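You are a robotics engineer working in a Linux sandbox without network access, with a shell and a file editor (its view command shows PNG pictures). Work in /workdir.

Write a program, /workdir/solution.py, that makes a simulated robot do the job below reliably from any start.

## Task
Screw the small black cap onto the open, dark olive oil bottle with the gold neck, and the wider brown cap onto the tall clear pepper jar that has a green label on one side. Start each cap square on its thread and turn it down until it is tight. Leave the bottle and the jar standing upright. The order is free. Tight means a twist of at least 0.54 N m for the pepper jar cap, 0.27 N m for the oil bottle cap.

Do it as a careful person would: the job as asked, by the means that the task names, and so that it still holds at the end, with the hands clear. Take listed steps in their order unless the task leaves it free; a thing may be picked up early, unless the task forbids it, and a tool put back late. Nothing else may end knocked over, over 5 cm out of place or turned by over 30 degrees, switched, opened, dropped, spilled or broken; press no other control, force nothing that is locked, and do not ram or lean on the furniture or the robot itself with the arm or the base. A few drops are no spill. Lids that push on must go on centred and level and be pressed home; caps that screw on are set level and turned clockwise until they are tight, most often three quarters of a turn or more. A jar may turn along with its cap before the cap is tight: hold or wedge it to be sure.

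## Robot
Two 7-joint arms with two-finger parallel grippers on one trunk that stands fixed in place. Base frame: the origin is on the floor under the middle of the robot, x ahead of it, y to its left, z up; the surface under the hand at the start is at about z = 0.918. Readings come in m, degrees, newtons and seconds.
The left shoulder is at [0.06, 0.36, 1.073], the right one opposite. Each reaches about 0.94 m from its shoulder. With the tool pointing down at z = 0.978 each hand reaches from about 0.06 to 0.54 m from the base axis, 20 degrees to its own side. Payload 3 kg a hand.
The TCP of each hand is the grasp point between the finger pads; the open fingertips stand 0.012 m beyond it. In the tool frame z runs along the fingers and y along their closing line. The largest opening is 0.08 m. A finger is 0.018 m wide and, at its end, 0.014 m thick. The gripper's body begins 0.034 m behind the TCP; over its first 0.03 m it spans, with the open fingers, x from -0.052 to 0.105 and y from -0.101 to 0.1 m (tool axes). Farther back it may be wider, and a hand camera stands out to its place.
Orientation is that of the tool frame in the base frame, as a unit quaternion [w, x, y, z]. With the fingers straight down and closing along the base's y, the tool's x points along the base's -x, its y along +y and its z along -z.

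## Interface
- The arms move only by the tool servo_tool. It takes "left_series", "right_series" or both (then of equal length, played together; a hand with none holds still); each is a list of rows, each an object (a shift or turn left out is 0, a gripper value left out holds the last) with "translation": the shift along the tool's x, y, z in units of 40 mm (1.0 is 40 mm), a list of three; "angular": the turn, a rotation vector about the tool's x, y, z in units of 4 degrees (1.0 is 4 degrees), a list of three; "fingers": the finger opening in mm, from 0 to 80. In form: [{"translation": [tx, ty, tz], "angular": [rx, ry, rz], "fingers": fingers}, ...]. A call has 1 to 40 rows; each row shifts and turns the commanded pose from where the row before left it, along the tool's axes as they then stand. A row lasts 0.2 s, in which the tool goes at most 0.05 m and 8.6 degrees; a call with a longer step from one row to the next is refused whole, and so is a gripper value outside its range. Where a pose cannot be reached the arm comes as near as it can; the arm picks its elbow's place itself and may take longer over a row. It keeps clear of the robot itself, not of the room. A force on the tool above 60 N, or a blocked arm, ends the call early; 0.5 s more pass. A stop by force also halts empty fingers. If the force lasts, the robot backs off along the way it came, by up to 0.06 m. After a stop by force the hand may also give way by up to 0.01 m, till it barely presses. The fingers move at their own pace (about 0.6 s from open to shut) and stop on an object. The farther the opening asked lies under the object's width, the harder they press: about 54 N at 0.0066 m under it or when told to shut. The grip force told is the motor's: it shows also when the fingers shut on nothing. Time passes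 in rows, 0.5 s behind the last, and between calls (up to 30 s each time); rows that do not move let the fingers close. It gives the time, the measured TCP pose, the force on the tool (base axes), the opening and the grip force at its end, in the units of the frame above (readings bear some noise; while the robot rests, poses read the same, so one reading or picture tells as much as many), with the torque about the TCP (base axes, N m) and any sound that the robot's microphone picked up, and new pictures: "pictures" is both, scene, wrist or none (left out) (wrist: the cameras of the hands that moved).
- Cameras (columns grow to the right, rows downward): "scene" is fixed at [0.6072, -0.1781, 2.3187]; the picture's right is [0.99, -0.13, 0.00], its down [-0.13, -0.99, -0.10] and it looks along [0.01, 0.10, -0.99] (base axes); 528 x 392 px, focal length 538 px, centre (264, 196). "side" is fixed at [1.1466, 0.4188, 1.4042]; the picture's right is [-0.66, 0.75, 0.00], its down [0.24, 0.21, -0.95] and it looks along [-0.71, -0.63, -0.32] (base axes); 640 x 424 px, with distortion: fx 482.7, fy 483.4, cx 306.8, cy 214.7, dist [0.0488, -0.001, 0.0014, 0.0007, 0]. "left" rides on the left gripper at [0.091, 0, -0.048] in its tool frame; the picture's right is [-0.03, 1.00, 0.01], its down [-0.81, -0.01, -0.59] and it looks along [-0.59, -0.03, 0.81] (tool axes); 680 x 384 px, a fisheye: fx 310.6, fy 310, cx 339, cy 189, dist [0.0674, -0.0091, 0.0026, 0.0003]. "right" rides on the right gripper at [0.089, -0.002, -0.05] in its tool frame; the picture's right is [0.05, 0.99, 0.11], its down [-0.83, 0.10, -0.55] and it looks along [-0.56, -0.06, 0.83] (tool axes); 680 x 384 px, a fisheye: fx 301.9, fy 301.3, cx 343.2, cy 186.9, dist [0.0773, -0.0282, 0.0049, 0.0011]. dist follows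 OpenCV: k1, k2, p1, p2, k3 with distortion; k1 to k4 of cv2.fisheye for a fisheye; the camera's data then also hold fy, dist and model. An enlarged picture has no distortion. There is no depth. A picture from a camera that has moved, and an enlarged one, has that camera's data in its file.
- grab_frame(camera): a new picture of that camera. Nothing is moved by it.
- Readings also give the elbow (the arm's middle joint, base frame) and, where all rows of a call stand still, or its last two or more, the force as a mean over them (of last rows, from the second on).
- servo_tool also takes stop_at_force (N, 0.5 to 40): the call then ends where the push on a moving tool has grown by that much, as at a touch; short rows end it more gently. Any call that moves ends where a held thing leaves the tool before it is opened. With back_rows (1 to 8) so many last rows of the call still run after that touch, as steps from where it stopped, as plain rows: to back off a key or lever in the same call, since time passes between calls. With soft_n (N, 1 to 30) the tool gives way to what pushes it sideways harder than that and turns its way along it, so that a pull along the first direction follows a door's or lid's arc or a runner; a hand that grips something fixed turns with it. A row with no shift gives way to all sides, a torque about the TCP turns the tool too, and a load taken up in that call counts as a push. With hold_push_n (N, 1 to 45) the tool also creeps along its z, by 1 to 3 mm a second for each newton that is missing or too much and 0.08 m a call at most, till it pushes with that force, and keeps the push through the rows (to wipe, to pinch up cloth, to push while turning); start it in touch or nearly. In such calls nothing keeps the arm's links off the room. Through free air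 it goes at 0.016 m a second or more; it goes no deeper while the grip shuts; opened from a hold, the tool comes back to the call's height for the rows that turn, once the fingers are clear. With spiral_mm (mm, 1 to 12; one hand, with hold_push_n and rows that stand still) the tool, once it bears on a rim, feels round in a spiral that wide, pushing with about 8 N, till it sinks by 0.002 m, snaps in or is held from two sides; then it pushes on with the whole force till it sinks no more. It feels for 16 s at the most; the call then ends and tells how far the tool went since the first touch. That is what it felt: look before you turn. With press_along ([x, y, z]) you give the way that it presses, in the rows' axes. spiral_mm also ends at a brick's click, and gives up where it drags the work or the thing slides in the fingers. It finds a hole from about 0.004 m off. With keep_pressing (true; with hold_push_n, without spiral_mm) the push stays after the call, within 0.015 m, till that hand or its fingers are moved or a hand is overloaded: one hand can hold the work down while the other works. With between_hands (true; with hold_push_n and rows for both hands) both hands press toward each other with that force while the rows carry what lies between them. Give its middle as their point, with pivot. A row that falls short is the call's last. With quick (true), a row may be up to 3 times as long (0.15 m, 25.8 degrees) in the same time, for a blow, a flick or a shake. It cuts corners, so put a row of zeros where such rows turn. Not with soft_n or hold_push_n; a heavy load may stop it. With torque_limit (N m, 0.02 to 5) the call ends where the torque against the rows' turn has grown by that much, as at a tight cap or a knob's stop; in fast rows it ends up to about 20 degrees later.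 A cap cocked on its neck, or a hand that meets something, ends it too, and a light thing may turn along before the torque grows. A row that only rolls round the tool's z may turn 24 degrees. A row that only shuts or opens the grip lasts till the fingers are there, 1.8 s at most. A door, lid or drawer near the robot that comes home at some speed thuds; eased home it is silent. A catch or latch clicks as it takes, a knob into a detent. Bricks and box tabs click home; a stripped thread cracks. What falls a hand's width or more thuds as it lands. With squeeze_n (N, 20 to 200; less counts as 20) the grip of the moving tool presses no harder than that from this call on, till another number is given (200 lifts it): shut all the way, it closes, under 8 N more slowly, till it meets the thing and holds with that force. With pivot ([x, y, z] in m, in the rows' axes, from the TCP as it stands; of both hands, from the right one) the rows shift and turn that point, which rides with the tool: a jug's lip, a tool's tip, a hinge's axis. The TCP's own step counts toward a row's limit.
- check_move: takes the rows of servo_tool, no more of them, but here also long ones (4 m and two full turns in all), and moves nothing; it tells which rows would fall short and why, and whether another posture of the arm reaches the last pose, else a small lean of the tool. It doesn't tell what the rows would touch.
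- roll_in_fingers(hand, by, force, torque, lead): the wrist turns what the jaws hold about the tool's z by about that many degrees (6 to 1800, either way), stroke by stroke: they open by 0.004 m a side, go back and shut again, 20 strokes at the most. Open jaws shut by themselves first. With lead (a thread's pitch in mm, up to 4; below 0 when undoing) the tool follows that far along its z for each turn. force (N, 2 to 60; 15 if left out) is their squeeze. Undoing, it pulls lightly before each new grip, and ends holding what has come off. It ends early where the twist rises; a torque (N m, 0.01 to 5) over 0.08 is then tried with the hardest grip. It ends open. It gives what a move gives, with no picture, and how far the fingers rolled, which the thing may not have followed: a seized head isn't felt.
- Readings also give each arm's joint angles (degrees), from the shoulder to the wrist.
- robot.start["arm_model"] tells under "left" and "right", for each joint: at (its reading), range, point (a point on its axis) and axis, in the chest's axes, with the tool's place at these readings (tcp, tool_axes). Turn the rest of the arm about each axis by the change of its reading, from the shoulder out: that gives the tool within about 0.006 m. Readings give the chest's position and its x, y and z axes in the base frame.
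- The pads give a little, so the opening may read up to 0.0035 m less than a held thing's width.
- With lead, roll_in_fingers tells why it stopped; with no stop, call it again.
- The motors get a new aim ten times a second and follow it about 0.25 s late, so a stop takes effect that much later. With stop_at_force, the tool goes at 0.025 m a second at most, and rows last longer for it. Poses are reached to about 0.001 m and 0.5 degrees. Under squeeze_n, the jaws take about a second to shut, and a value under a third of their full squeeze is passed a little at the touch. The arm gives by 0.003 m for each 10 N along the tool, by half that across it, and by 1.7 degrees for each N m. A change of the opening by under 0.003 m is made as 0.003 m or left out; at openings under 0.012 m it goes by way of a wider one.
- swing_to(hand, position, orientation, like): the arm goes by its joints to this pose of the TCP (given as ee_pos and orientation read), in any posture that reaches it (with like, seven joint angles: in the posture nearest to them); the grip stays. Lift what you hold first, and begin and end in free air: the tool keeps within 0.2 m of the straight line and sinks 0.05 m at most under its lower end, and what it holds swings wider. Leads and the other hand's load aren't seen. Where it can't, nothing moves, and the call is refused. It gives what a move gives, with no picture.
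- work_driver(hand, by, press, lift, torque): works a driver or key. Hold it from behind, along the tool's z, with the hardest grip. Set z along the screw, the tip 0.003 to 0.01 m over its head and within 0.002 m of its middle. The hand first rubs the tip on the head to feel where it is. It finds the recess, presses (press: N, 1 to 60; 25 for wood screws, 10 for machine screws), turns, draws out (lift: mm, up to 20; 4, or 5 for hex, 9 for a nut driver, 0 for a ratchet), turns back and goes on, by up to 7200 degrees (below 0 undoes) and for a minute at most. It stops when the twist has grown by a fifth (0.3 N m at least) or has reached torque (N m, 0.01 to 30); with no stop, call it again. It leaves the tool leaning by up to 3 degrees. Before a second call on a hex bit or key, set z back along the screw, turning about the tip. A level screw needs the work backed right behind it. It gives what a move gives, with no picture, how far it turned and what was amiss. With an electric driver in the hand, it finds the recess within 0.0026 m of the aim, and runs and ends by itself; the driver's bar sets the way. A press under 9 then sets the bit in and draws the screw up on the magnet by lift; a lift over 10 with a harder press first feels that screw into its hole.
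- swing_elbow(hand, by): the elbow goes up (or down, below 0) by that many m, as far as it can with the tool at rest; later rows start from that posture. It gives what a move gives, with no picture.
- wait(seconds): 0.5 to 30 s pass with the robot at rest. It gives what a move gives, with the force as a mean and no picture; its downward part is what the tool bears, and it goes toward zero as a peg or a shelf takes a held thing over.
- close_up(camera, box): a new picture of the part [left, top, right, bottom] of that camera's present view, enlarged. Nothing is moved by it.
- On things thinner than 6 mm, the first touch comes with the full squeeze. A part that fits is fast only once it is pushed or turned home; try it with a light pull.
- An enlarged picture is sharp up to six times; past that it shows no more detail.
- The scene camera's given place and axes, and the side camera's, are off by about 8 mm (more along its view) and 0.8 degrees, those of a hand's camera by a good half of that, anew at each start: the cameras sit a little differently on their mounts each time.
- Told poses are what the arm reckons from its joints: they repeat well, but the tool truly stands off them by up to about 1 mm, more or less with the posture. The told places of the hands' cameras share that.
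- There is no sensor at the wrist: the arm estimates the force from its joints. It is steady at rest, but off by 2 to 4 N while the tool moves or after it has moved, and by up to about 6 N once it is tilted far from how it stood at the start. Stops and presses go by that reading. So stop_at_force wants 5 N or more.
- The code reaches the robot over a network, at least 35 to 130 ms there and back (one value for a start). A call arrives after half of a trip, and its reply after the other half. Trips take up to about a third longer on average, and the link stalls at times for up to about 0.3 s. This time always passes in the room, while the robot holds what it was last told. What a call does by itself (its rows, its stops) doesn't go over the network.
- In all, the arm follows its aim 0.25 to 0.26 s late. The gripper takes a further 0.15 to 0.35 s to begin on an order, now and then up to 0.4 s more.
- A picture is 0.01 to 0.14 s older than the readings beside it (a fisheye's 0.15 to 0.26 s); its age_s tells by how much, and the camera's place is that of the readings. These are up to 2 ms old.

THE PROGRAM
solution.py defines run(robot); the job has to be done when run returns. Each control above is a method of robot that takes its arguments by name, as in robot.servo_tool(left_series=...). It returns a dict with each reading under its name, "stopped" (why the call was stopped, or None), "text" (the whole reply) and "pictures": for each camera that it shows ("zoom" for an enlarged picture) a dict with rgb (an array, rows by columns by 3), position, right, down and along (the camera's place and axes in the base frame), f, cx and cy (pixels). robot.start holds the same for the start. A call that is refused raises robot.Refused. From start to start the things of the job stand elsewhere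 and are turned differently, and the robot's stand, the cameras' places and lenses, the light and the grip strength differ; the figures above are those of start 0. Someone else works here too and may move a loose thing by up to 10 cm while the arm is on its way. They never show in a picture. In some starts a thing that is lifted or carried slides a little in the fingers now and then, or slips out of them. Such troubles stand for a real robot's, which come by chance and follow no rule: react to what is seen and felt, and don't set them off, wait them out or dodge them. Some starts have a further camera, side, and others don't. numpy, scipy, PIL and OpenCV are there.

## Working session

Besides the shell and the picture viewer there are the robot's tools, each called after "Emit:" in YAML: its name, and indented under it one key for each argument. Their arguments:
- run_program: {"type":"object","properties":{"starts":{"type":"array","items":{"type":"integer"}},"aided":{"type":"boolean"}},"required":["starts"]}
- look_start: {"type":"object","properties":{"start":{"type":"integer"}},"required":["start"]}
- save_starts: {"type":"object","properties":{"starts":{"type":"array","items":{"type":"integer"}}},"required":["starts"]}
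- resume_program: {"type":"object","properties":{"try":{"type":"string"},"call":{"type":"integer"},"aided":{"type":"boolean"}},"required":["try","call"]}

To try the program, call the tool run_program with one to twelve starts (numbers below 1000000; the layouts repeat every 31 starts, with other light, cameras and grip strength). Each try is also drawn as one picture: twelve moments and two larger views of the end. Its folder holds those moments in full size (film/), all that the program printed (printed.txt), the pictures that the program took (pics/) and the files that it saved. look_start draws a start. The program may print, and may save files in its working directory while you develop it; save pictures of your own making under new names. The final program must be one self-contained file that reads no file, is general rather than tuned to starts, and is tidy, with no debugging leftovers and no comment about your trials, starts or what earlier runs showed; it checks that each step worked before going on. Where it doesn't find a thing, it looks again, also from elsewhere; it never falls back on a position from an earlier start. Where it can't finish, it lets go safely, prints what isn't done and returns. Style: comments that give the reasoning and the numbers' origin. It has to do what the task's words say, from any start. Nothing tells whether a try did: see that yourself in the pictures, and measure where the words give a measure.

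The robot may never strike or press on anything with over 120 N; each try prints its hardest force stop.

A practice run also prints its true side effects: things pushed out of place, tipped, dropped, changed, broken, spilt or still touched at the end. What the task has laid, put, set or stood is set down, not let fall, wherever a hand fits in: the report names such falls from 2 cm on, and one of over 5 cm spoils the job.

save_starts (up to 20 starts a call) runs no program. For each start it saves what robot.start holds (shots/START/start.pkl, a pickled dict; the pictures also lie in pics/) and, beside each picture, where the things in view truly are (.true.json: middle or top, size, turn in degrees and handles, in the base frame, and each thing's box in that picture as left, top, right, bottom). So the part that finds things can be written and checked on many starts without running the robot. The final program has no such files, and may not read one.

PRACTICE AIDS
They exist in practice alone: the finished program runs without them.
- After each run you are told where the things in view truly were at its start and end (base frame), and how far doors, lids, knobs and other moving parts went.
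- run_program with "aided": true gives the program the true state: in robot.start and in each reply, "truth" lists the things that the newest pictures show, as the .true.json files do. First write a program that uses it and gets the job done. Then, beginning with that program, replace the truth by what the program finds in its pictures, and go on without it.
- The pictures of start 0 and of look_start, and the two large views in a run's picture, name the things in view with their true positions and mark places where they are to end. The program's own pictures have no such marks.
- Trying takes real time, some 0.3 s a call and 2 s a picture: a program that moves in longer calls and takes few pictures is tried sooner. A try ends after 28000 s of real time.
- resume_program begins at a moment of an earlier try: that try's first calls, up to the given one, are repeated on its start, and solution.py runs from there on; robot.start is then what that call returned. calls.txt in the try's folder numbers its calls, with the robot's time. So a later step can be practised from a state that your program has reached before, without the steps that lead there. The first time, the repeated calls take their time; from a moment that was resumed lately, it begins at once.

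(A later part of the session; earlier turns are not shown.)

```bash
cd /workdir && ls && ls runs | tail -20 && wc -l src/*.py dev/*.py && cat src/10_head.py src/20_arm.py src/30_camera.py
```

```text
__pycache__
build.sh
dev
out
pics
runs
shots
solution.py
src
start0
015_start22
015_start24
015_start25
015_start27
015_start29
015_start9
016_start2
017_start2
018_start2
019_start2
020_start0
020_start2
020_start9
021_start0
021_start2
022_start2
023_start2
023_start33
023_start64
023_start9
    82 src/10_head.py
   125 src/20_arm.py
    73 src/30_camera.py
   275 src/35_things.py
    73 src/37_calibrate.py
   118 src/40_room.py
   317 src/50_plan.py
    95 src/60_rig.py
   367 src/70_job.py
    71 dev/base.py
    11 dev/e1.py
    22 dev/e2.py
    10 dev/e3.py
    22 dev/e4.py
    26 dev/e5.py
    17 dev/e5b.py
    15 dev/e6.py
     9 dev/e7.py
    15 dev/e8.py
    46 dev/kin.py
    58 dev/lib.py
    17 dev/orbit.py
    22 dev/sheet.py
    22 dev/slips.py
     9 dev/t1.py
    22 dev/t10.py
    11 dev/t11.py
    18 dev/t12.py
    23 dev/t13.py
    24 dev/t14.py
     7 dev/t15.py
     9 dev/t16.py
    28 dev/t17.py
    27 dev/t18.py
    88 dev/t19.py
    16 dev/t2.py
    14 dev/t20.py
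     5 dev/t3.py
    14 dev/t4.py
    17 dev/t5.py
     4 dev/t6.py
    14 dev/t7.py
    16 dev/t8.py
    20 dev/t9.py
    67 dev/trace.py
    11 dev/zs.py
  2372 total
"""Screw the two loose caps onto the olive oil bottle and the pepper jar.

The hand cameras first survey the counter: that calibrates their mounts, finds the four things and
maps what stands round them.  Then, for each vessel: carry it to a spot that both arms can work
at (only if they cannot where it stands), set its cap on, hold its body with one hand while the
other turns the cap to its stop, and put it back.  Every pose is chosen from many candidates by
its clearance and its joint margins, and every thing is measured afresh before it is touched.

Lengths are in metres and angles in degrees unless a name says otherwise.
"""
import copy
import itertools
from contextlib import contextmanager, suppress

import cv2
import numpy as np
from scipy import ndimage, sparse
from scipy.interpolate import interp1d
from scipy.optimize import least_squares
from scipy.sparse.csgraph import dijkstra
from scipy.spatial import cKDTree
from scipy.spatial.distance import cdist
from scipy.spatial.transform import Rotation

HANDS = ("left", "right")
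OTHER = {"left": "right", "right": "left"}
UP = np.array([0.0, 0.0, 1.0])


class Trouble(Exception):
    """A step did not work; the caller lets go, looks again and makes a new plan."""


# ---------------------------------------------------------------------------------------------
# Small geometry.  Everything broadcasts over leading axes, so thousands of poses go at once.
# ---------------------------------------------------------------------------------------------

def dot(a, b):
    return np.einsum("...i,...i->...", a, b)


def norm(v):
    return np.sqrt(dot(v, v))


def unit(v):
    return v / (norm(v)[..., None] + 1e-12)


def vec(*parts):
    return np.stack(np.broadcast_arrays(*parts), -1).astype(float)


def wrap(angle, period=360):
    return (angle + period / 2) % period - period / 2


def heading(yaw):
    return vec(np.cos(np.radians(yaw)), np.sin(np.radians(yaw)), 0)


def bearing(v):
    return np.degrees(np.arctan2(v[..., 1], v[..., 0]))


def turned(v, axis, angle):
    c, s = np.cos(np.radians(angle))[..., None], np.sin(np.radians(angle))[..., None]
    return v * c + np.cross(axis, v) * s + axis * dot(axis, v)[..., None] * (1 - c)


def tool_axes(yaw, pitch, flip=1):
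    """Tool frame with a level closing line, pointing to `yaw` and `pitch` under the horizon.

    With flip = 1 the camera is on the lower (or rear) side, with flip = -1 opposite.
    """
    yaw, pitch, flip = np.broadcast_arrays(yaw, pitch, flip)
    y = heading(yaw + 90.0)
    z = turned(heading(yaw), y, pitch)
    y = y * flip[..., None]
    return np.stack([np.cross(y, z), y, z], -1)


# ---------------------------------------------------------------------------------------------
# The arms.  Lengths and ranges are those of robot.start["arm_model"]; the left arm's readings
# are those of a mirrored right arm.
# ---------------------------------------------------------------------------------------------

UPPER_ARM, ELBOW_OFFSET, FOREARM, WRIST_OFFSET, WRIST_TO_TCP = 0.316, 0.0825, 0.384, 0.088, 0.2071
LOW = np.array([-164.0, -99, -164, 36, -164, -33, -209])  # at 27 the elbow would be stretched
HIGH = np.array([164.0, 99, 164, 174, 164, 179, 119])
MIRROR = {"left": np.array([1.0, -1, 1]), "right": np.ones(3)}
SHOULDER = np.array([0.06, -0.36, 1.073])

# Spheres (x, y, z, radius) round the hand in tool axes, from the data sheet and side pictures.
HAND_SPHERES = np.array(
    [(0, y, -0.053, 0.023) for y in (-0.082, -0.055, -0.028, 0, 0.028, 0.055, 0.082)]  # palm
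    + [(0, y, -0.082, 0.033) for y in (-0.075, -0.038, 0, 0.038, 0.075)]  # housing
    + [(-0.038, 0, -0.074, 0.021), (-0.038, 0, -0.095, 0.021)]  # box on its back
    + [(0.091, 0, -0.056, 0.026), (0.06, 0, -0.085, 0.016)]  # camera and its stalk
    + [(0, y, -0.122, 0.036) for y in (-0.058, 0.058)]  # grip and plug on the flange
    + [(0, 0, z, 0.051) for z in (-0.135, -0.17, -0.205, -0.245)])  # last link
FINGER_SPHERES = 4  # these come first in body()
PALM_SPHERES = FINGER_SPHERES + 14  # up to here the spheres are close to what the hand holds


def links(hand, q):
    """Joint axes, elbow, wrist, TCP and tool axes for the postures q."""
    a1 = np.broadcast_to(UP, q.shape[:-1] + (3,))
    axes = [a1, heading(q[..., 0] + 90)]
    for joint in range(1, 6):
        axes.append(turned(axes[-2], axes[-1], q[..., joint]))
    _, _, a3, a4, a5, a6, z = axes
    elbow = SHOULDER + UPPER_ARM * a3 + ELBOW_OFFSET * np.cross(a4, a3)
    wrist = elbow - ELBOW_OFFSET * np.cross(a4, a5) + FOREARM * a5
    back = np.cross(a6, z)
    tcp = wrist - WRIST_OFFSET * back + WRIST_TO_TCP * z
    m = MIRROR[hand]
    x, z = turned(back, z, q[..., 6]) * m, z * m
    return np.stack(axes, -2) * m, elbow * m, wrist * m, tcp * m, np.stack([x, np.cross(z, x), z], -1)


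def tool_pose(hand, q):
    return links(hand, q)[3:]


def body(hand, q, gap=0.08):
    """Centres and radii of spheres that cover fingers, hand and arm, in that order."""
    axes, elbow, wrist, tcp, tool = links(hand, q)
    _, a2, a3, a4, a5, a6, _ = np.moveaxis(axes, -2, 0)
    side = a6 * MIRROR[hand][1]  # the forearm bows out to the same side on both arms
    shoulder = SHOULDER * MIRROR[hand]
    fingers = [(0, s * (gap / 2 + y), z, r) for s in (-1, 1)
               for y, z, r in ((0.007, 0.002, 0.012), (0.016, -0.021, 0.015))]
    local = np.vstack([fingers, HAND_SPHERES])
    arm = [(wrist, 0.058), (wrist + 0.075 * side, 0.06),
           ((wrist + tcp - WRIST_TO_TCP * tool[..., 2]) / 2, 0.055)]
    arm += [(wrist - along * a5 + out * side, r) for along, out, r in
            ((0.07, 0.08, 0.05), (0.13, 0.07, 0.045), (0.19, 0.03, 0.06), (0.25, 0, 0.062), (0.31, 0, 0.065))]
    arm += [(elbow + out * a4, 0.068) for out in (-0.05, 0.05)]
    arm += [(shoulder + along * a3, 0.07) for along in (0.27, 0.19, 0.11)]
    arm += [(shoulder + out * a2, 0.07) for out in (-0.06, 0.06)]
    centres = np.concatenate([tcp[..., None, :] + local[:, :3] @ np.swapaxes(tool, -1, -2),
                              np.stack([c for c, _ in arm], -2)], -2)
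    return centres, np.r_[local[:, 3], [r for _, r in arm]]


def postures(hand, tcp, tool, step=8):
    """All postures for n poses, with the last joint in steps: (index of the pose, angles).

    The last joint's angle fixes the wrist, its distance fixes the elbow's bend, and the rest
    follows in closed form, with two branches at the wrist and two at the shoulder.
    """
    m = MIRROR[hand]
    index, q7 = (a.ravel() for a in np.meshgrid(np.arange(len(tool)), np.arange(LOW[6] + 3, HIGH[6], step)))
    z = (tool[..., 2] * m)[index]
    back = turned((tool[..., 0] * m)[index], z, -q7)
    wrist = np.broadcast_to(tcp * m, (len(tool), 3))[index] - SHOULDER - WRIST_TO_TCP * z + WRIST_OFFSET * back
    upper, fore = np.hypot(UPPER_ARM, ELBOW_OFFSET), np.hypot(FOREARM, ELBOW_OFFSET)
    near = (norm(wrist) < upper + fore) & (norm(wrist) > 0.2)
    index, q7, z, back, wrist = (a[near] for a in (index, q7, z, back, wrist))
    span, a6 = norm(wrist), np.cross(z, back)
    kinks = np.arctan2(ELBOW_OFFSET, [UPPER_ARM, FOREARM])
    q4 = np.pi - np.arccos((upper ** 2 + fore ** 2 - span ** 2) / (2 * upper * fore)) + kinks.sum()
    cone = np.arccos((fore ** 2 + span ** 2 - upper ** 2) / (2 * fore * span)) + kinks[1]
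    u, v = -dot(wrist, back), dot(wrist, z)
    ratio = span * np.cos(cone) / np.hypot(u, v)
    found = []
    for wrist_branch, shoulder_branch in itertools.product((1, -1), repeat=2):
        q6 = np.arctan2(u, v) + wrist_branch * np.arccos(np.clip(ratio, -1, 1))
        a5 = turned(z, a6, -np.degrees(q6))
        a4 = unit(np.cross(wrist, a5))
        a3 = turned(a5, a4, -np.degrees(q4))
        q1 = bearing(shoulder_branch * a3)
        a2 = heading(q1 + 90)
        rest = vec(shoulder_branch * np.arccos(np.clip(a3[:, 2], -1, 1)),
                   np.arctan2(dot(np.cross(a2, a4), a3), dot(a2, a4)), q4,
                   np.arctan2(dot(np.cross(a4, a6), a5), dot(a4, a6)), q6)
        q = np.c_[q1, wrap(np.degrees(rest)), q7]
        ok = (abs(ratio) <= 1) & (slack(q) > 0)
        found.append((index[ok], q[ok]))
    return tuple(np.concatenate(part) for part in zip(*found))


def slack(q):
    """Degrees that are left to the nearest end of a joint's range."""
    return np.minimum(q - LOW, HIGH - q).min(-1)


def follow(hand, q, tcp, tool):
    """The posture in which a short straight move from q to a pose ends, and by how much it misses.

    servo_tool moves the joints about as little as it can, so this takes least-squares steps too.
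    """
    handed = MIRROR[hand][1]
    shoulder = SHOULDER * MIRROR[hand]
    for last in (False, False, False, True):
        axes, elbow, wrist, now, now_tool = links(hand, q)
        twist = np.cross(now_tool, tool, axis=-2).sum(-1) / 2
        if last:
            return q, norm(tcp - now) + 0.1 * norm(twist)
        levers = np.stack([now - shoulder] * 3 + [now - elbow, now - wrist, now - wrist, 0 * now], -2)
        jacobian = handed * np.concatenate([np.cross(axes, levers), axes], -1)
        error = np.concatenate([tcp - now, twist], -1)[..., None]
        step = jacobian @ np.linalg.solve(np.swapaxes(jacobian, -1, -2) @ jacobian + 1e-5 * np.eye(6), error)
        q = q + np.clip(np.degrees(step[..., 0]), -20, 20)


# ---------------------------------------------------------------------------------------------
# Cameras
# ---------------------------------------------------------------------------------------------

class View:
    """One picture of a hand's fisheye camera, with the poses of the camera and of the hand."""

    def __init__(self, picture, hand, hand_pose):
        self.hand, self.hand_pose = hand, hand_pose
        self.rgb = np.ascontiguousarray(picture["rgb"], np.uint8)
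        self.size = np.array(self.rgb.shape[1::-1])
        self.focal = np.array([picture["f"], picture.get("fy", picture["f"])], float)
        self.centre = np.array([picture["cx"], picture["cy"]]) - 0.5  # as a pixel index
        self.fisheye = list(map(float, picture["dist"]))
        axes = np.array([picture["right"], picture["down"], picture["along"]], float).T
        self.told = np.array(picture["position"], float), Rotation.from_matrix(axes).as_matrix()
        self.pos, self.axes = self.told
        # The picture without its grain; the fourth channel is 0 where the robot hides the room.
        self.soft = cv2.GaussianBlur(np.float32(np.dstack([self.rgb, np.ones(self.rgb.shape[:2])])), (0, 0), 0.7)
        self.free = self.soft[..., 3]

    def remount(self, mount):
        """Correct the told pose by a shift (m) and a turn (rad), both in the camera's axes."""
        pos, axes = self.told
        self.pos = pos + axes @ mount[:3]
        self.axes = axes @ Rotation.from_rotvec(mount[3:]).as_matrix()

    def in_tool_frame(self):
        """The same picture with the hand as the world, and nothing hidden."""
        view, (tcp, tool) = copy.deepcopy(self), self.hand_pose
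        view.pos, view.axes, view.soft[..., 3] = (self.pos - tcp) @ tool, tool.T @ self.axes, 1
        return view

    def project(self, points):
        kind = points.dtype.type  # single precision stays single: it is three times as fast
        x, y, z = np.tensordot(kind(self.axes), points - kind(self.pos), (0, -1))
        r = np.sqrt(x * x + y * y + 1e-14)
        t = np.minimum(np.arctan2(r, z), 1.5)
        k, t2 = self.fisheye, t * t
        scale = t / r * (1 + t2 * (k[0] + t2 * (k[1] + t2 * (k[2] + t2 * k[3]))))
        (fx, fy), (cx, cy) = self.focal.tolist(), self.centre.tolist()
        return np.stack([x * scale * fx + cx, y * scale * fy + cy], -1)

    def local_rays(self, pixels):
        flat = (np.asarray(pixels, float) - self.centre) / self.focal
        if flat.size:
            flat = cv2.fisheye.undistortPoints(flat.reshape(-1, 1, 2), np.eye(3),
                                               np.array(self.fisheye)).reshape(flat.shape)
        return unit(vec(flat[..., 0], flat[..., 1], 1))

    def rays(self, pixels):
        return self.local_rays(pixels) @ self.axes.T

    def hide(self, centres, radii):
        """Mark what the robot's spheres cover, and the fisheye's dark corners, as unseen."""
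        step = 4
        rows, cols = np.mgrid[0:self.size[1]:step, 0:self.size[0]:step] + (step - 1) / 2
        rays = self.rays(vec(cols, rows))
        to = centres - self.pos
        apart = norm(to) > radii + 0.015  # leaves out the spheres of the camera's own housing
        edge = np.sqrt(dot(to, to)[apart] - radii[apart] ** 2)
        free = (rays @ to[apart].T < edge).all(-1) & (rays @ self.axes[:, 2] > np.cos(0.98))
        self.free *= cv2.resize(free.astype(np.float32), tuple(map(int, self.size)))


def sample(image, pixels):
    """Bilinear values of a float image at any array of pixels; 0 outside of it."""
    flat = np.asarray(pixels, np.float32).reshape(-1, 2)
    padded = np.pad(flat, ((0, 1024 - len(flat) % 1024), (0, 0))).reshape(-1, 1024, 2)
    values = cv2.remap(image, padded, None, cv2.INTER_LINEAR)
    return values.reshape(-1, *image.shape[2:])[:len(flat)].reshape(pixels.shape[:-1] + image.shape[2:])
```

```bash
cd /workdir && cat src/35_things.py src/37_calibrate.py
```

```text
# ---------------------------------------------------------------------------------------------
# The four things.  Their measures were taken with the hand cameras and the jaws.  An outline is
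# an array of edge pieces, each with four vectors: its place, its direction, the way to its
# inside, and the mix of red, green and blue that is higher inside than outside.
# ---------------------------------------------------------------------------------------------

GRID = vec(*np.mgrid[-3:4, -3:4].reshape(2, -1), 0)
THREAD = 270  # degrees from a thread's start to its end: the task's three quarters of a turn
LEAD = 0.0036 / 360  # how far the caps sink for each degree
DARK, WHITE, GOLD, GREEN = np.array([(-1, -1, -1), (1, 1, 1), (3, 1, -3), (-4, 2.5, -1)]) / 3


def pieces(place, direction, inward, tint):
    return np.stack(np.broadcast_arrays(place, direction, inward, tint), -2).reshape(-1, 4, 3)


def line(start, end, inward, tint, count):
    start, end = np.array(start, float), np.array(end, float)
    return pieces(start + (end - start) * (np.arange(count)[:, None] + 0.5) / count,
                  unit(end - start), inward, tint)


def section(x, y, corner, count):
    """Points evenly round a rounded rectangle (or circle), and the outward normals there."""
    out = heading(np.linspace(0.25, 360.25, 721))
    points = corner * out + np.sign(out) * (x - corner, y - corner, 0)
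    run = np.r_[0, np.cumsum(norm(np.diff(points, axis=0)))]
    even = interp1d(run, np.c_[points, out], axis=0)(np.linspace(0, run[-1], count, endpoint=False))
    return even[:, :3], even[:, 3:]


def ring(eye, shape, height, inward, tint, rim=True):
    """A section with its inside above (1) or below (-1).  A rim is an outline where just one of
    its two faces is turned to the eye; a painted line shows on the near side."""
    points, out = shape
    facing = dot(unit((eye - points) * (1, 1, 0)), out)
    near_side = (eye[2] - height) * inward > 0 or not rim
    return pieces(points + height * UP, vec(-out[:, 1], out[:, 0], 0), inward * UP - rim * out,
                  tint)[facing > 0.1 if near_side else facing < -0.1]


def flanks(eye, shape, low, high, tint, count):
    """The two upright lines along which the eye grazes a prism."""
    points, out = shape
    aside = wrap(bearing(eye - points) - bearing(eye))
    return np.vstack([line(points[i] + low * UP, points[i] + high * UP, -out[i], tint, count)
                      for i in (aside.argmin(), aside.argmax())])


class Thing:
    """Something that stands upright; pos is the middle of its foot (None: not found)."""
    square = False
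    doubts = 0  # looks that failed although it had not moved

    def __init__(self, name, *solids):
        """Each solid is a prism from the foot up: half its x, half its y, corner radius, top."""
        self.name, self.solids = name, solids
        x, y, corner, _ = solids[0]
        self.radius, self.height = np.hypot(x - corner, y - corner) + corner, solids[-1][3]
        self.pos, self.yaw = None, 0.0

    def put(self, pos, yaw):
        self.pos, self.yaw = pos, yaw

    def distance(self, points):
        to = points - self.pos
        along, across = abs(to @ heading(self.yaw)), abs(to @ heading(self.yaw + 90))
        gaps = []
        for x, y, corner, top in self.solids:
            side = np.hypot(np.maximum(along - x + corner, 0), np.maximum(across - y + corner, 0)) - corner
            end = abs(to[..., 2] - top / 2) - top / 2
            gaps.append(np.hypot(np.maximum(side, 0), np.maximum(end, 0)))
        return np.min(gaps, 0)

    def in_view(self, view, pos, yaw):
        """The outline in the room, as `view` would see it with the thing at that place."""
        spin = Rotation.from_euler("z", yaw, degrees=True).as_matrix()
        outline = self.outline((view.pos - pos) @ spin)
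        place, direction, inward = np.moveaxis(outline[:, :3] @ spin.T, 1, 0)
        across = unit(np.cross(place + pos - view.pos, direction))
        return place + pos, direction, across * np.sign(dot(across, inward))[:, None], outline[:, 3]

    def search(self, views, seeds):
        """The best few places near the seeds, by the contrast across the outline there."""
        shifts, tried = 0.005 * GRID, []
        for seed, yaw in itertools.product(seeds, np.arange(0.0, 360, 12) if self.square else [self.yaw]):
            score = 0
            for view in views:
                place, _, across, tint = self.in_view(view, seed, yaw)
                inner, outer = (sample(view.soft, view.project(place + side * across + shifts[:, None]))
                                for side in (0.004, -0.004))
                contrast = dot(np.log((inner[..., :3] + 30) / (outer[..., :3] + 30)), tint)
                score = score + (np.tanh(contrast / 0.2) * inner[..., 3] * outer[..., 3]).mean(1)
            tried.append((score.max(), seed + shifts[score.argmax()], yaw))
        return [entry[1:] for entry in sorted(tried, key=lambda entry: -entry[0])[:4]]

    def edges(self, view, pos, yaw, span):
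        """Outline points, rays to the strongest fitting edge within `span` of each, and the
        outline's direction; also the size of a pixel there, and how many points are in sight."""
        place, direction, across, tint = self.in_view(view, pos, yaw)
        pixel = norm(place - view.pos) / view.focal[0]
        steps = np.linspace(-1, 1, 41)
        reach = np.maximum(span, 3 * pixel)[:, None]
        probes = place[:, None] + (steps * reach)[..., None] * across[:, None]
        half = (np.maximum(0.7 * pixel[:, None], reach / 20) * across)[:, None]
        inner, outer = (sum(sample(view.soft, view.project(probes + side * half + along * direction[:, None]))
                            for along in (-0.0005, 0, 0.0005)) / 3 for side in (1, -1))
        seen = np.minimum(inner, outer)[..., 3].min(1) > 0.5
        rise = dot((inner - outer)[..., :3], tint[:, None])
        top = (rise * (1 - 0.5 * steps ** 2))[:, 1:-1].argmax(1) + 1
        before, peak, after = (rise[np.arange(len(top)), top + k] for k in (-1, 0, 1))
        found = seen & (peak > 2.5) & (abs(steps[top]) < 0.9)  # 2.5 grey levels are above the grain
        offset = steps[top] + 0.05 * np.clip((after - before) / (2 * abs(2 * peak - before - after) + 1e-6), -2, 2)
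        rays = unit(place + offset[:, None] * reach * across - view.pos)
        return place[found], rays[found], direction[found], pixel[found], seen.sum()

    def fit(self, views, pos, yaw, z_spread):
        """Move the outline onto the pictures' edges: place, yaw and the share of it that fits."""
        z = pos[2]
        for span in (0.006, 0.004, 0.002, 0.0015):
            found = [self.edges(view, pos, yaw, span) for view in views]
            place, rays, direction, pixel = (np.concatenate(part) for part in list(zip(*found))[:4])
            if len(place) < 8:
                return pos, yaw, 0.0
            eyes = np.repeat([view.pos for view in views], [len(f[0]) for f in found], axis=0)
            normal = unit(np.cross(rays, direction)) / np.hypot(0.5 * pixel, span / 6)[:, None]

            def misses(change):
                moved = turned(place - pos, UP, self.square * change[3]) + pos + change[:3]
                return dot(moved - eyes, normal)

            def costs(change):
                miss = misses(change)  # Cauchy's loss, so that foreign edges hardly pull
                return np.r_[np.sign(miss) * np.sqrt(np.log1p(miss ** 2)),
                             change / (0.01, 0.01, 0.01, 15), (pos[2] + change[2] - z) / z_spread]

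            change = least_squares(costs, np.zeros(4), x_scale=(1e-3, 1e-3, 1e-3, 1)).x
            share = (abs(misses(change)) < 2).sum() / (sum(f[4] for f in found) + 5)
            pos, yaw = pos + change[:3], yaw + self.square * change[3]
        return pos, yaw, share

    def locate(self, views, seeds, z_spread):
        fits = [self.fit(views, pos, yaw, z_spread) for pos, yaw in self.search(views, seeds)]
        return max(fits, key=lambda fit: fit[2])


class Cap(Thing):
    grasp = hangs = None  # while it is in a hand: how it was picked, and its foot in tool axes

    def __init__(self, name, radius, height):
        super().__init__(name, (radius, radius, radius, height))
        self.shape = section(radius, radius, radius, 36)
        self.opening = min(2 * radius + 0.024, 0.08)  # of the fingers, to come and go

    def outline(self, eye):
        return np.vstack([ring(eye, self.shape, 0, 1, DARK), ring(eye, self.shape, self.height, -1, DARK),
                          flanks(eye, self.shape, 0, self.height, DARK, 5)])


class Vessel(Thing):
    """seat is the height of the cap's lower edge once it sits on the thread, twist what the task
    calls tight (N m).  A grip is (height, how far the TCP stays short of the axis, width)."""
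    home = None  # the place and yaw that it has to end at
    capped = tight = False
    failures = 0

    def parts(self):
        return [self, self.cap] if self.capped else [self]

    def lifting_grips(self):
        """A cap bears the vessel only once it is screwed down."""
        top = [self.cap_grip] if self.tight else [] if self.capped else [self.mouth_grip]
        return top + self.neck_grips + self.body_grips[-1:]

    def cap_offset(self):
        return (self.seat - self.tight * THREAD * LEAD) * UP

    def put(self, pos, yaw):
        self.pos, self.yaw = pos, yaw
        if self.capped:
            self.cap.pos = pos + self.cap_offset()

    def outline(self, eye):
        own = self.bare_outline(eye)
        if not self.capped:
            return own
        cap = self.cap.outline(eye - self.cap_offset())
        cap[:, 0] += self.cap_offset()
        return np.vstack([own[own[:, 0, 2] < self.seat - 0.015], cap])  # from above it hides 15 mm

    @contextmanager
    def imagined(self, pos, yaw, capped):
        """For planning: as if it stood there."""
        truly = self.pos, self.yaw, self.capped, self.cap.pos
        self.capped = capped
        self.put(pos, yaw)
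        try:
            yield
        finally:
            self.pos, self.yaw, self.capped, self.cap.pos = truly


class Bottle(Vessel):
    seat, twist, square = 0.2305, 0.27, False
    body_grips = [(height, 0.003, 0.052) for height in (0.11, 0.135)]
    neck_grips, mouth_grip, cap_grip = [(0.208, 0, 0.0266)], (0.234, 0, 0.026), (0.24, 0, 0.0304)
    body, band, finish = (section(r, r, r, 72) for r in (0.025, 0.013, 0.0118))

    def __init__(self):
        super().__init__("oil bottle", (0.026, 0.026, 0.026, 0.16), (0.02, 0.02, 0.02, 0.178),
                         (0.0133, 0.0133, 0.0133, 0.243))
        self.cap = Cap("black cap", 0.0152, 0.019)

    def bare_outline(self, eye):
        """Black body and finish, and the gold band between them."""
        return np.vstack([
            ring(eye, self.body, 0, 1, DARK)[::6], flanks(eye, self.body, 0.005, 0.14, DARK, 6),
            ring(eye, self.band, 0.1927, 1, GOLD, rim=False)[::2],
            ring(eye, self.band, 0.2272, -1, GOLD, rim=False)[::2], flanks(eye, self.band, 0.193, 0.227, GOLD, 6),
            flanks(eye, self.finish, 0.228, 0.243, DARK, 4), ring(eye, self.finish, 0.2435, -1, DARK)[::4]])


class Jar(Vessel):
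    seat, twist, square = 0.179, 0.54, True
    body_grips = [(height, short, 0.068) for height in (0.105, 0.13) for short in (0.009, 0.015)]
    neck_grips, mouth_grip, cap_grip = [], (0.187, 0, 0.045), (0.192, 0, 0.0615)
    glass, corns = section(0.0303, 0.0345, 0.0125, 144), section(0.0285, 0.0315, 0.015, 24)
    shoulder = section(0.0293, 0.0325, 0.0175, 32)
    # Half the width, y at the sides and in the middle, lower and upper edge, colour.
    green, white = (0.027, -0.0314, -0.0356, 0.0315, 0.136, GREEN), (0.0182, 0.036, 0.036, 0.03, 0.13, WHITE)

    def __init__(self):
        super().__init__("pepper jar", (0.032, 0.036, 0.012, 0.162), (0.022, 0.025, 0.012, 0.197))
        self.cap = Cap("brown cap", 0.03075, 0.024)

    def bare_outline(self, eye):
        """The glass, which is a little darker than what is behind it, most of all at the shoulder
        from above; the peppercorns in it; the green label; and, from its front, the white one."""
        parts = [flanks(eye, self.glass, 0.02, 0.15, DARK, 8), ring(eye, self.glass, 0.001, 1, DARK)[::7],
                 ring(eye, self.corns, 0.0173, -1, DARK)]
        if unit(eye - 0.166 * UP)[2] > 0.6:
            parts.append(ring(eye, self.shoulder, 0.166, -1, DARK))
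        for x, y_side, y, low, high, tint in [self.green] + [self.white] * int(eye[1] > 0.04):
            if abs(eye[1] - y) > 0.12 * norm(eye - 0.08 * UP):  # else it is seen edge on
                parts += [line((s * x, y_side, low), (s * x, y_side, high), (-s, 0, 0), tint, 8) for s in (1, -1)]
                parts += [line((-0.016, y, z), (0.016, y, z), s * UP, tint, 6) for z, s in ((low, 1), (high, -1))]
        outline = np.vstack(parts)
        for x, _, y, low, high, _ in (self.green, self.white):  # they hide what is behind them
            place = outline[:, 0]
            share = (y - place[:, 1]) / (eye[1] - place[:, 1])
            through = place + share[:, None] * (eye - place) - (0, y, (low + high) / 2)
            behind = (abs(share - 0.5) < 0.5) & (abs(y - place[:, 1]) > 0.005)
            outline = outline[~(behind & (abs(through) < (x + 0.001, 1, (high - low) / 2 + 0.003)).all(1))]
        return outline


def seeds_for(thing, points, counter):
    """Places where the room's edge points cluster like the thing's upper part, with none above."""
    heights = points[:, 2] - counter
    grid = np.mgrid[0.2:1.1:0.005, -0.8:0.8:0.005].reshape(2, -1).T

    def count(low, high, radius):
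        layer = points[(low < heights) & (heights < high), :2]
        return cKDTree(layer).query_ball_point(grid, radius, return_length=True)

    low, top = 0.6 * thing.height - 0.02, thing.height + 0.015
    score = count(low, top, thing.radius + 0.005) / (
        count(low, top, thing.radius + 0.02) + 3 * count(top + 0.01, 1, 0.8 * thing.radius) + 60)
    seeds = []
    for _ in range(8):
        seeds.append(np.r_[grid[score.argmax()], counter])
        score[norm(grid - seeds[-1][:2]) < 0.025] = 0
    return seeds


# ---------------------------------------------------------------------------------------------
# Calibration
# ---------------------------------------------------------------------------------------------

class Pads(Thing):
    """The dark pads of the wide open fingers, in the tool frame: outer edge, rear edge and tip."""

    def __init__(self):
        super().__init__("finger pads", (0.0091, 0.0495, 0, 0.0097))

    def outline(self, eye):
        (x, y, _, tip), rear = self.solids[0], -0.0049
        return np.vstack([part for s in (1, -1) for part in (
            line((x, s * y, rear + 0.001), (x, s * y, tip - 0.001), (0, -s, 0), DARK, 6),
            line((x - 0.003, s * y, rear), (0.001 - x, s * y, rear), (0, -s, 0), DARK, 6),
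            line((x, s * 0.042, tip), (x, s * y, tip), -UP, DARK, 4))])


def calibrate(views):
    """Find how both cameras truly sit on their hands, and correct the views by it.

    The arm's poses are good to 1 mm but the mounts only to 5 mm and 0.5 degrees.  Rays to the
    same feature from two poses must meet, which fixes each camera's turn and, roughly, its place;
    the finger pads in its pictures then fix the place to 0.2 mm.
    """
    sift = cv2.SIFT_create(1500, contrastThreshold=0.015)
    found = []
    for view in views:
        grey = cv2.cvtColor(view.rgb, cv2.COLOR_RGB2GRAY)
        mask = cv2.erode((view.free > 0.9).astype(np.uint8), np.ones((9, 9)))
        keys, codes = sift.detectAndCompute(np.sqrt(grey * 255.0).astype(np.uint8), mask)
        # SIFT doubles the picture first, which shifts its key points by a quarter pixel.
        found.append((view.local_rays(np.array([k.pt for k in keys]).reshape(-1, 2) - 0.25), codes))
    pairs = []
    for (i, (rays_i, codes_i)), (j, (rays_j, codes_j)) in itertools.combinations(enumerate(found), 2):
        if min(len(rays_i), len(rays_j)) > 2 and norm(views[i].pos - views[j].pos) > 0.04:
            pairs += [(i, j, rays_i[m.queryIdx], rays_j[m.trainIdx])
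                      for m, second in cv2.BFMatcher().knnMatch(codes_i, codes_j, 2)
                      if m.distance < 0.75 * second.distance]
    if len(pairs) < 100:
        raise Trouble("the hand cameras show too little to be calibrated")
    first, second, ray_a, ray_b = map(np.array, zip(*pairs))

    def meet(mounts):
        for view in views:
            view.remount(mounts.reshape(2, 6)[HANDS.index(view.hand)])
        pos, axes = np.array([v.pos for v in views]), np.array([v.axes for v in views])
        a, b = dot(axes[first], ray_a[:, None]), dot(axes[second], ray_b[:, None])
        base, n = pos[second] - pos[first], np.cross(a, b)
        miss = dot(base, n) / np.hypot(norm(np.cross(base, a)), norm(np.cross(base, b)))
        depth = dot(np.cross(base, b), n) / (dot(n, n) + 1e-12)
        return miss, depth

    def costs(mounts):
        miss = meet(mounts)[0][good] / scale
        off = [view.pos + view.axes @ tcps[view.hand] - view.hand_pose[0] for view in views if view.hand in tcps]
        return np.r_[miss / (1 + miss ** 2) ** 0.25, mounts / spread, np.ravel(off) / 5e-5]

    spread = np.tile([0.005] * 3 + [0.008] * 3, 2)
    mounts, tcps = np.zeros(12), {}  # tcps: where each camera sees its TCP, in its own axes
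    for scale in (0.008, 0.003, 0.001, 0.001):  # radians; a pixel is about 0.003
        miss, depth = meet(mounts)
        good = (abs(miss) < 4 * scale) & (depth > 0.08)
        for hand in HANDS if scale < 0.002 else ():
            own = [view.in_tool_frame() for view in views if view.hand == hand]
            tcp, _, share = Pads().fit(own, np.zeros(3), 0, 0.01)
            if share > 0.6:
                tcps[hand] = np.mean([(tcp - view.pos) @ view.axes for view in own], 0)
        mounts = least_squares(costs, mounts, x_scale=spread).x
    meet(mounts)
    return dict(zip(HANDS, mounts.reshape(2, 6)))
```

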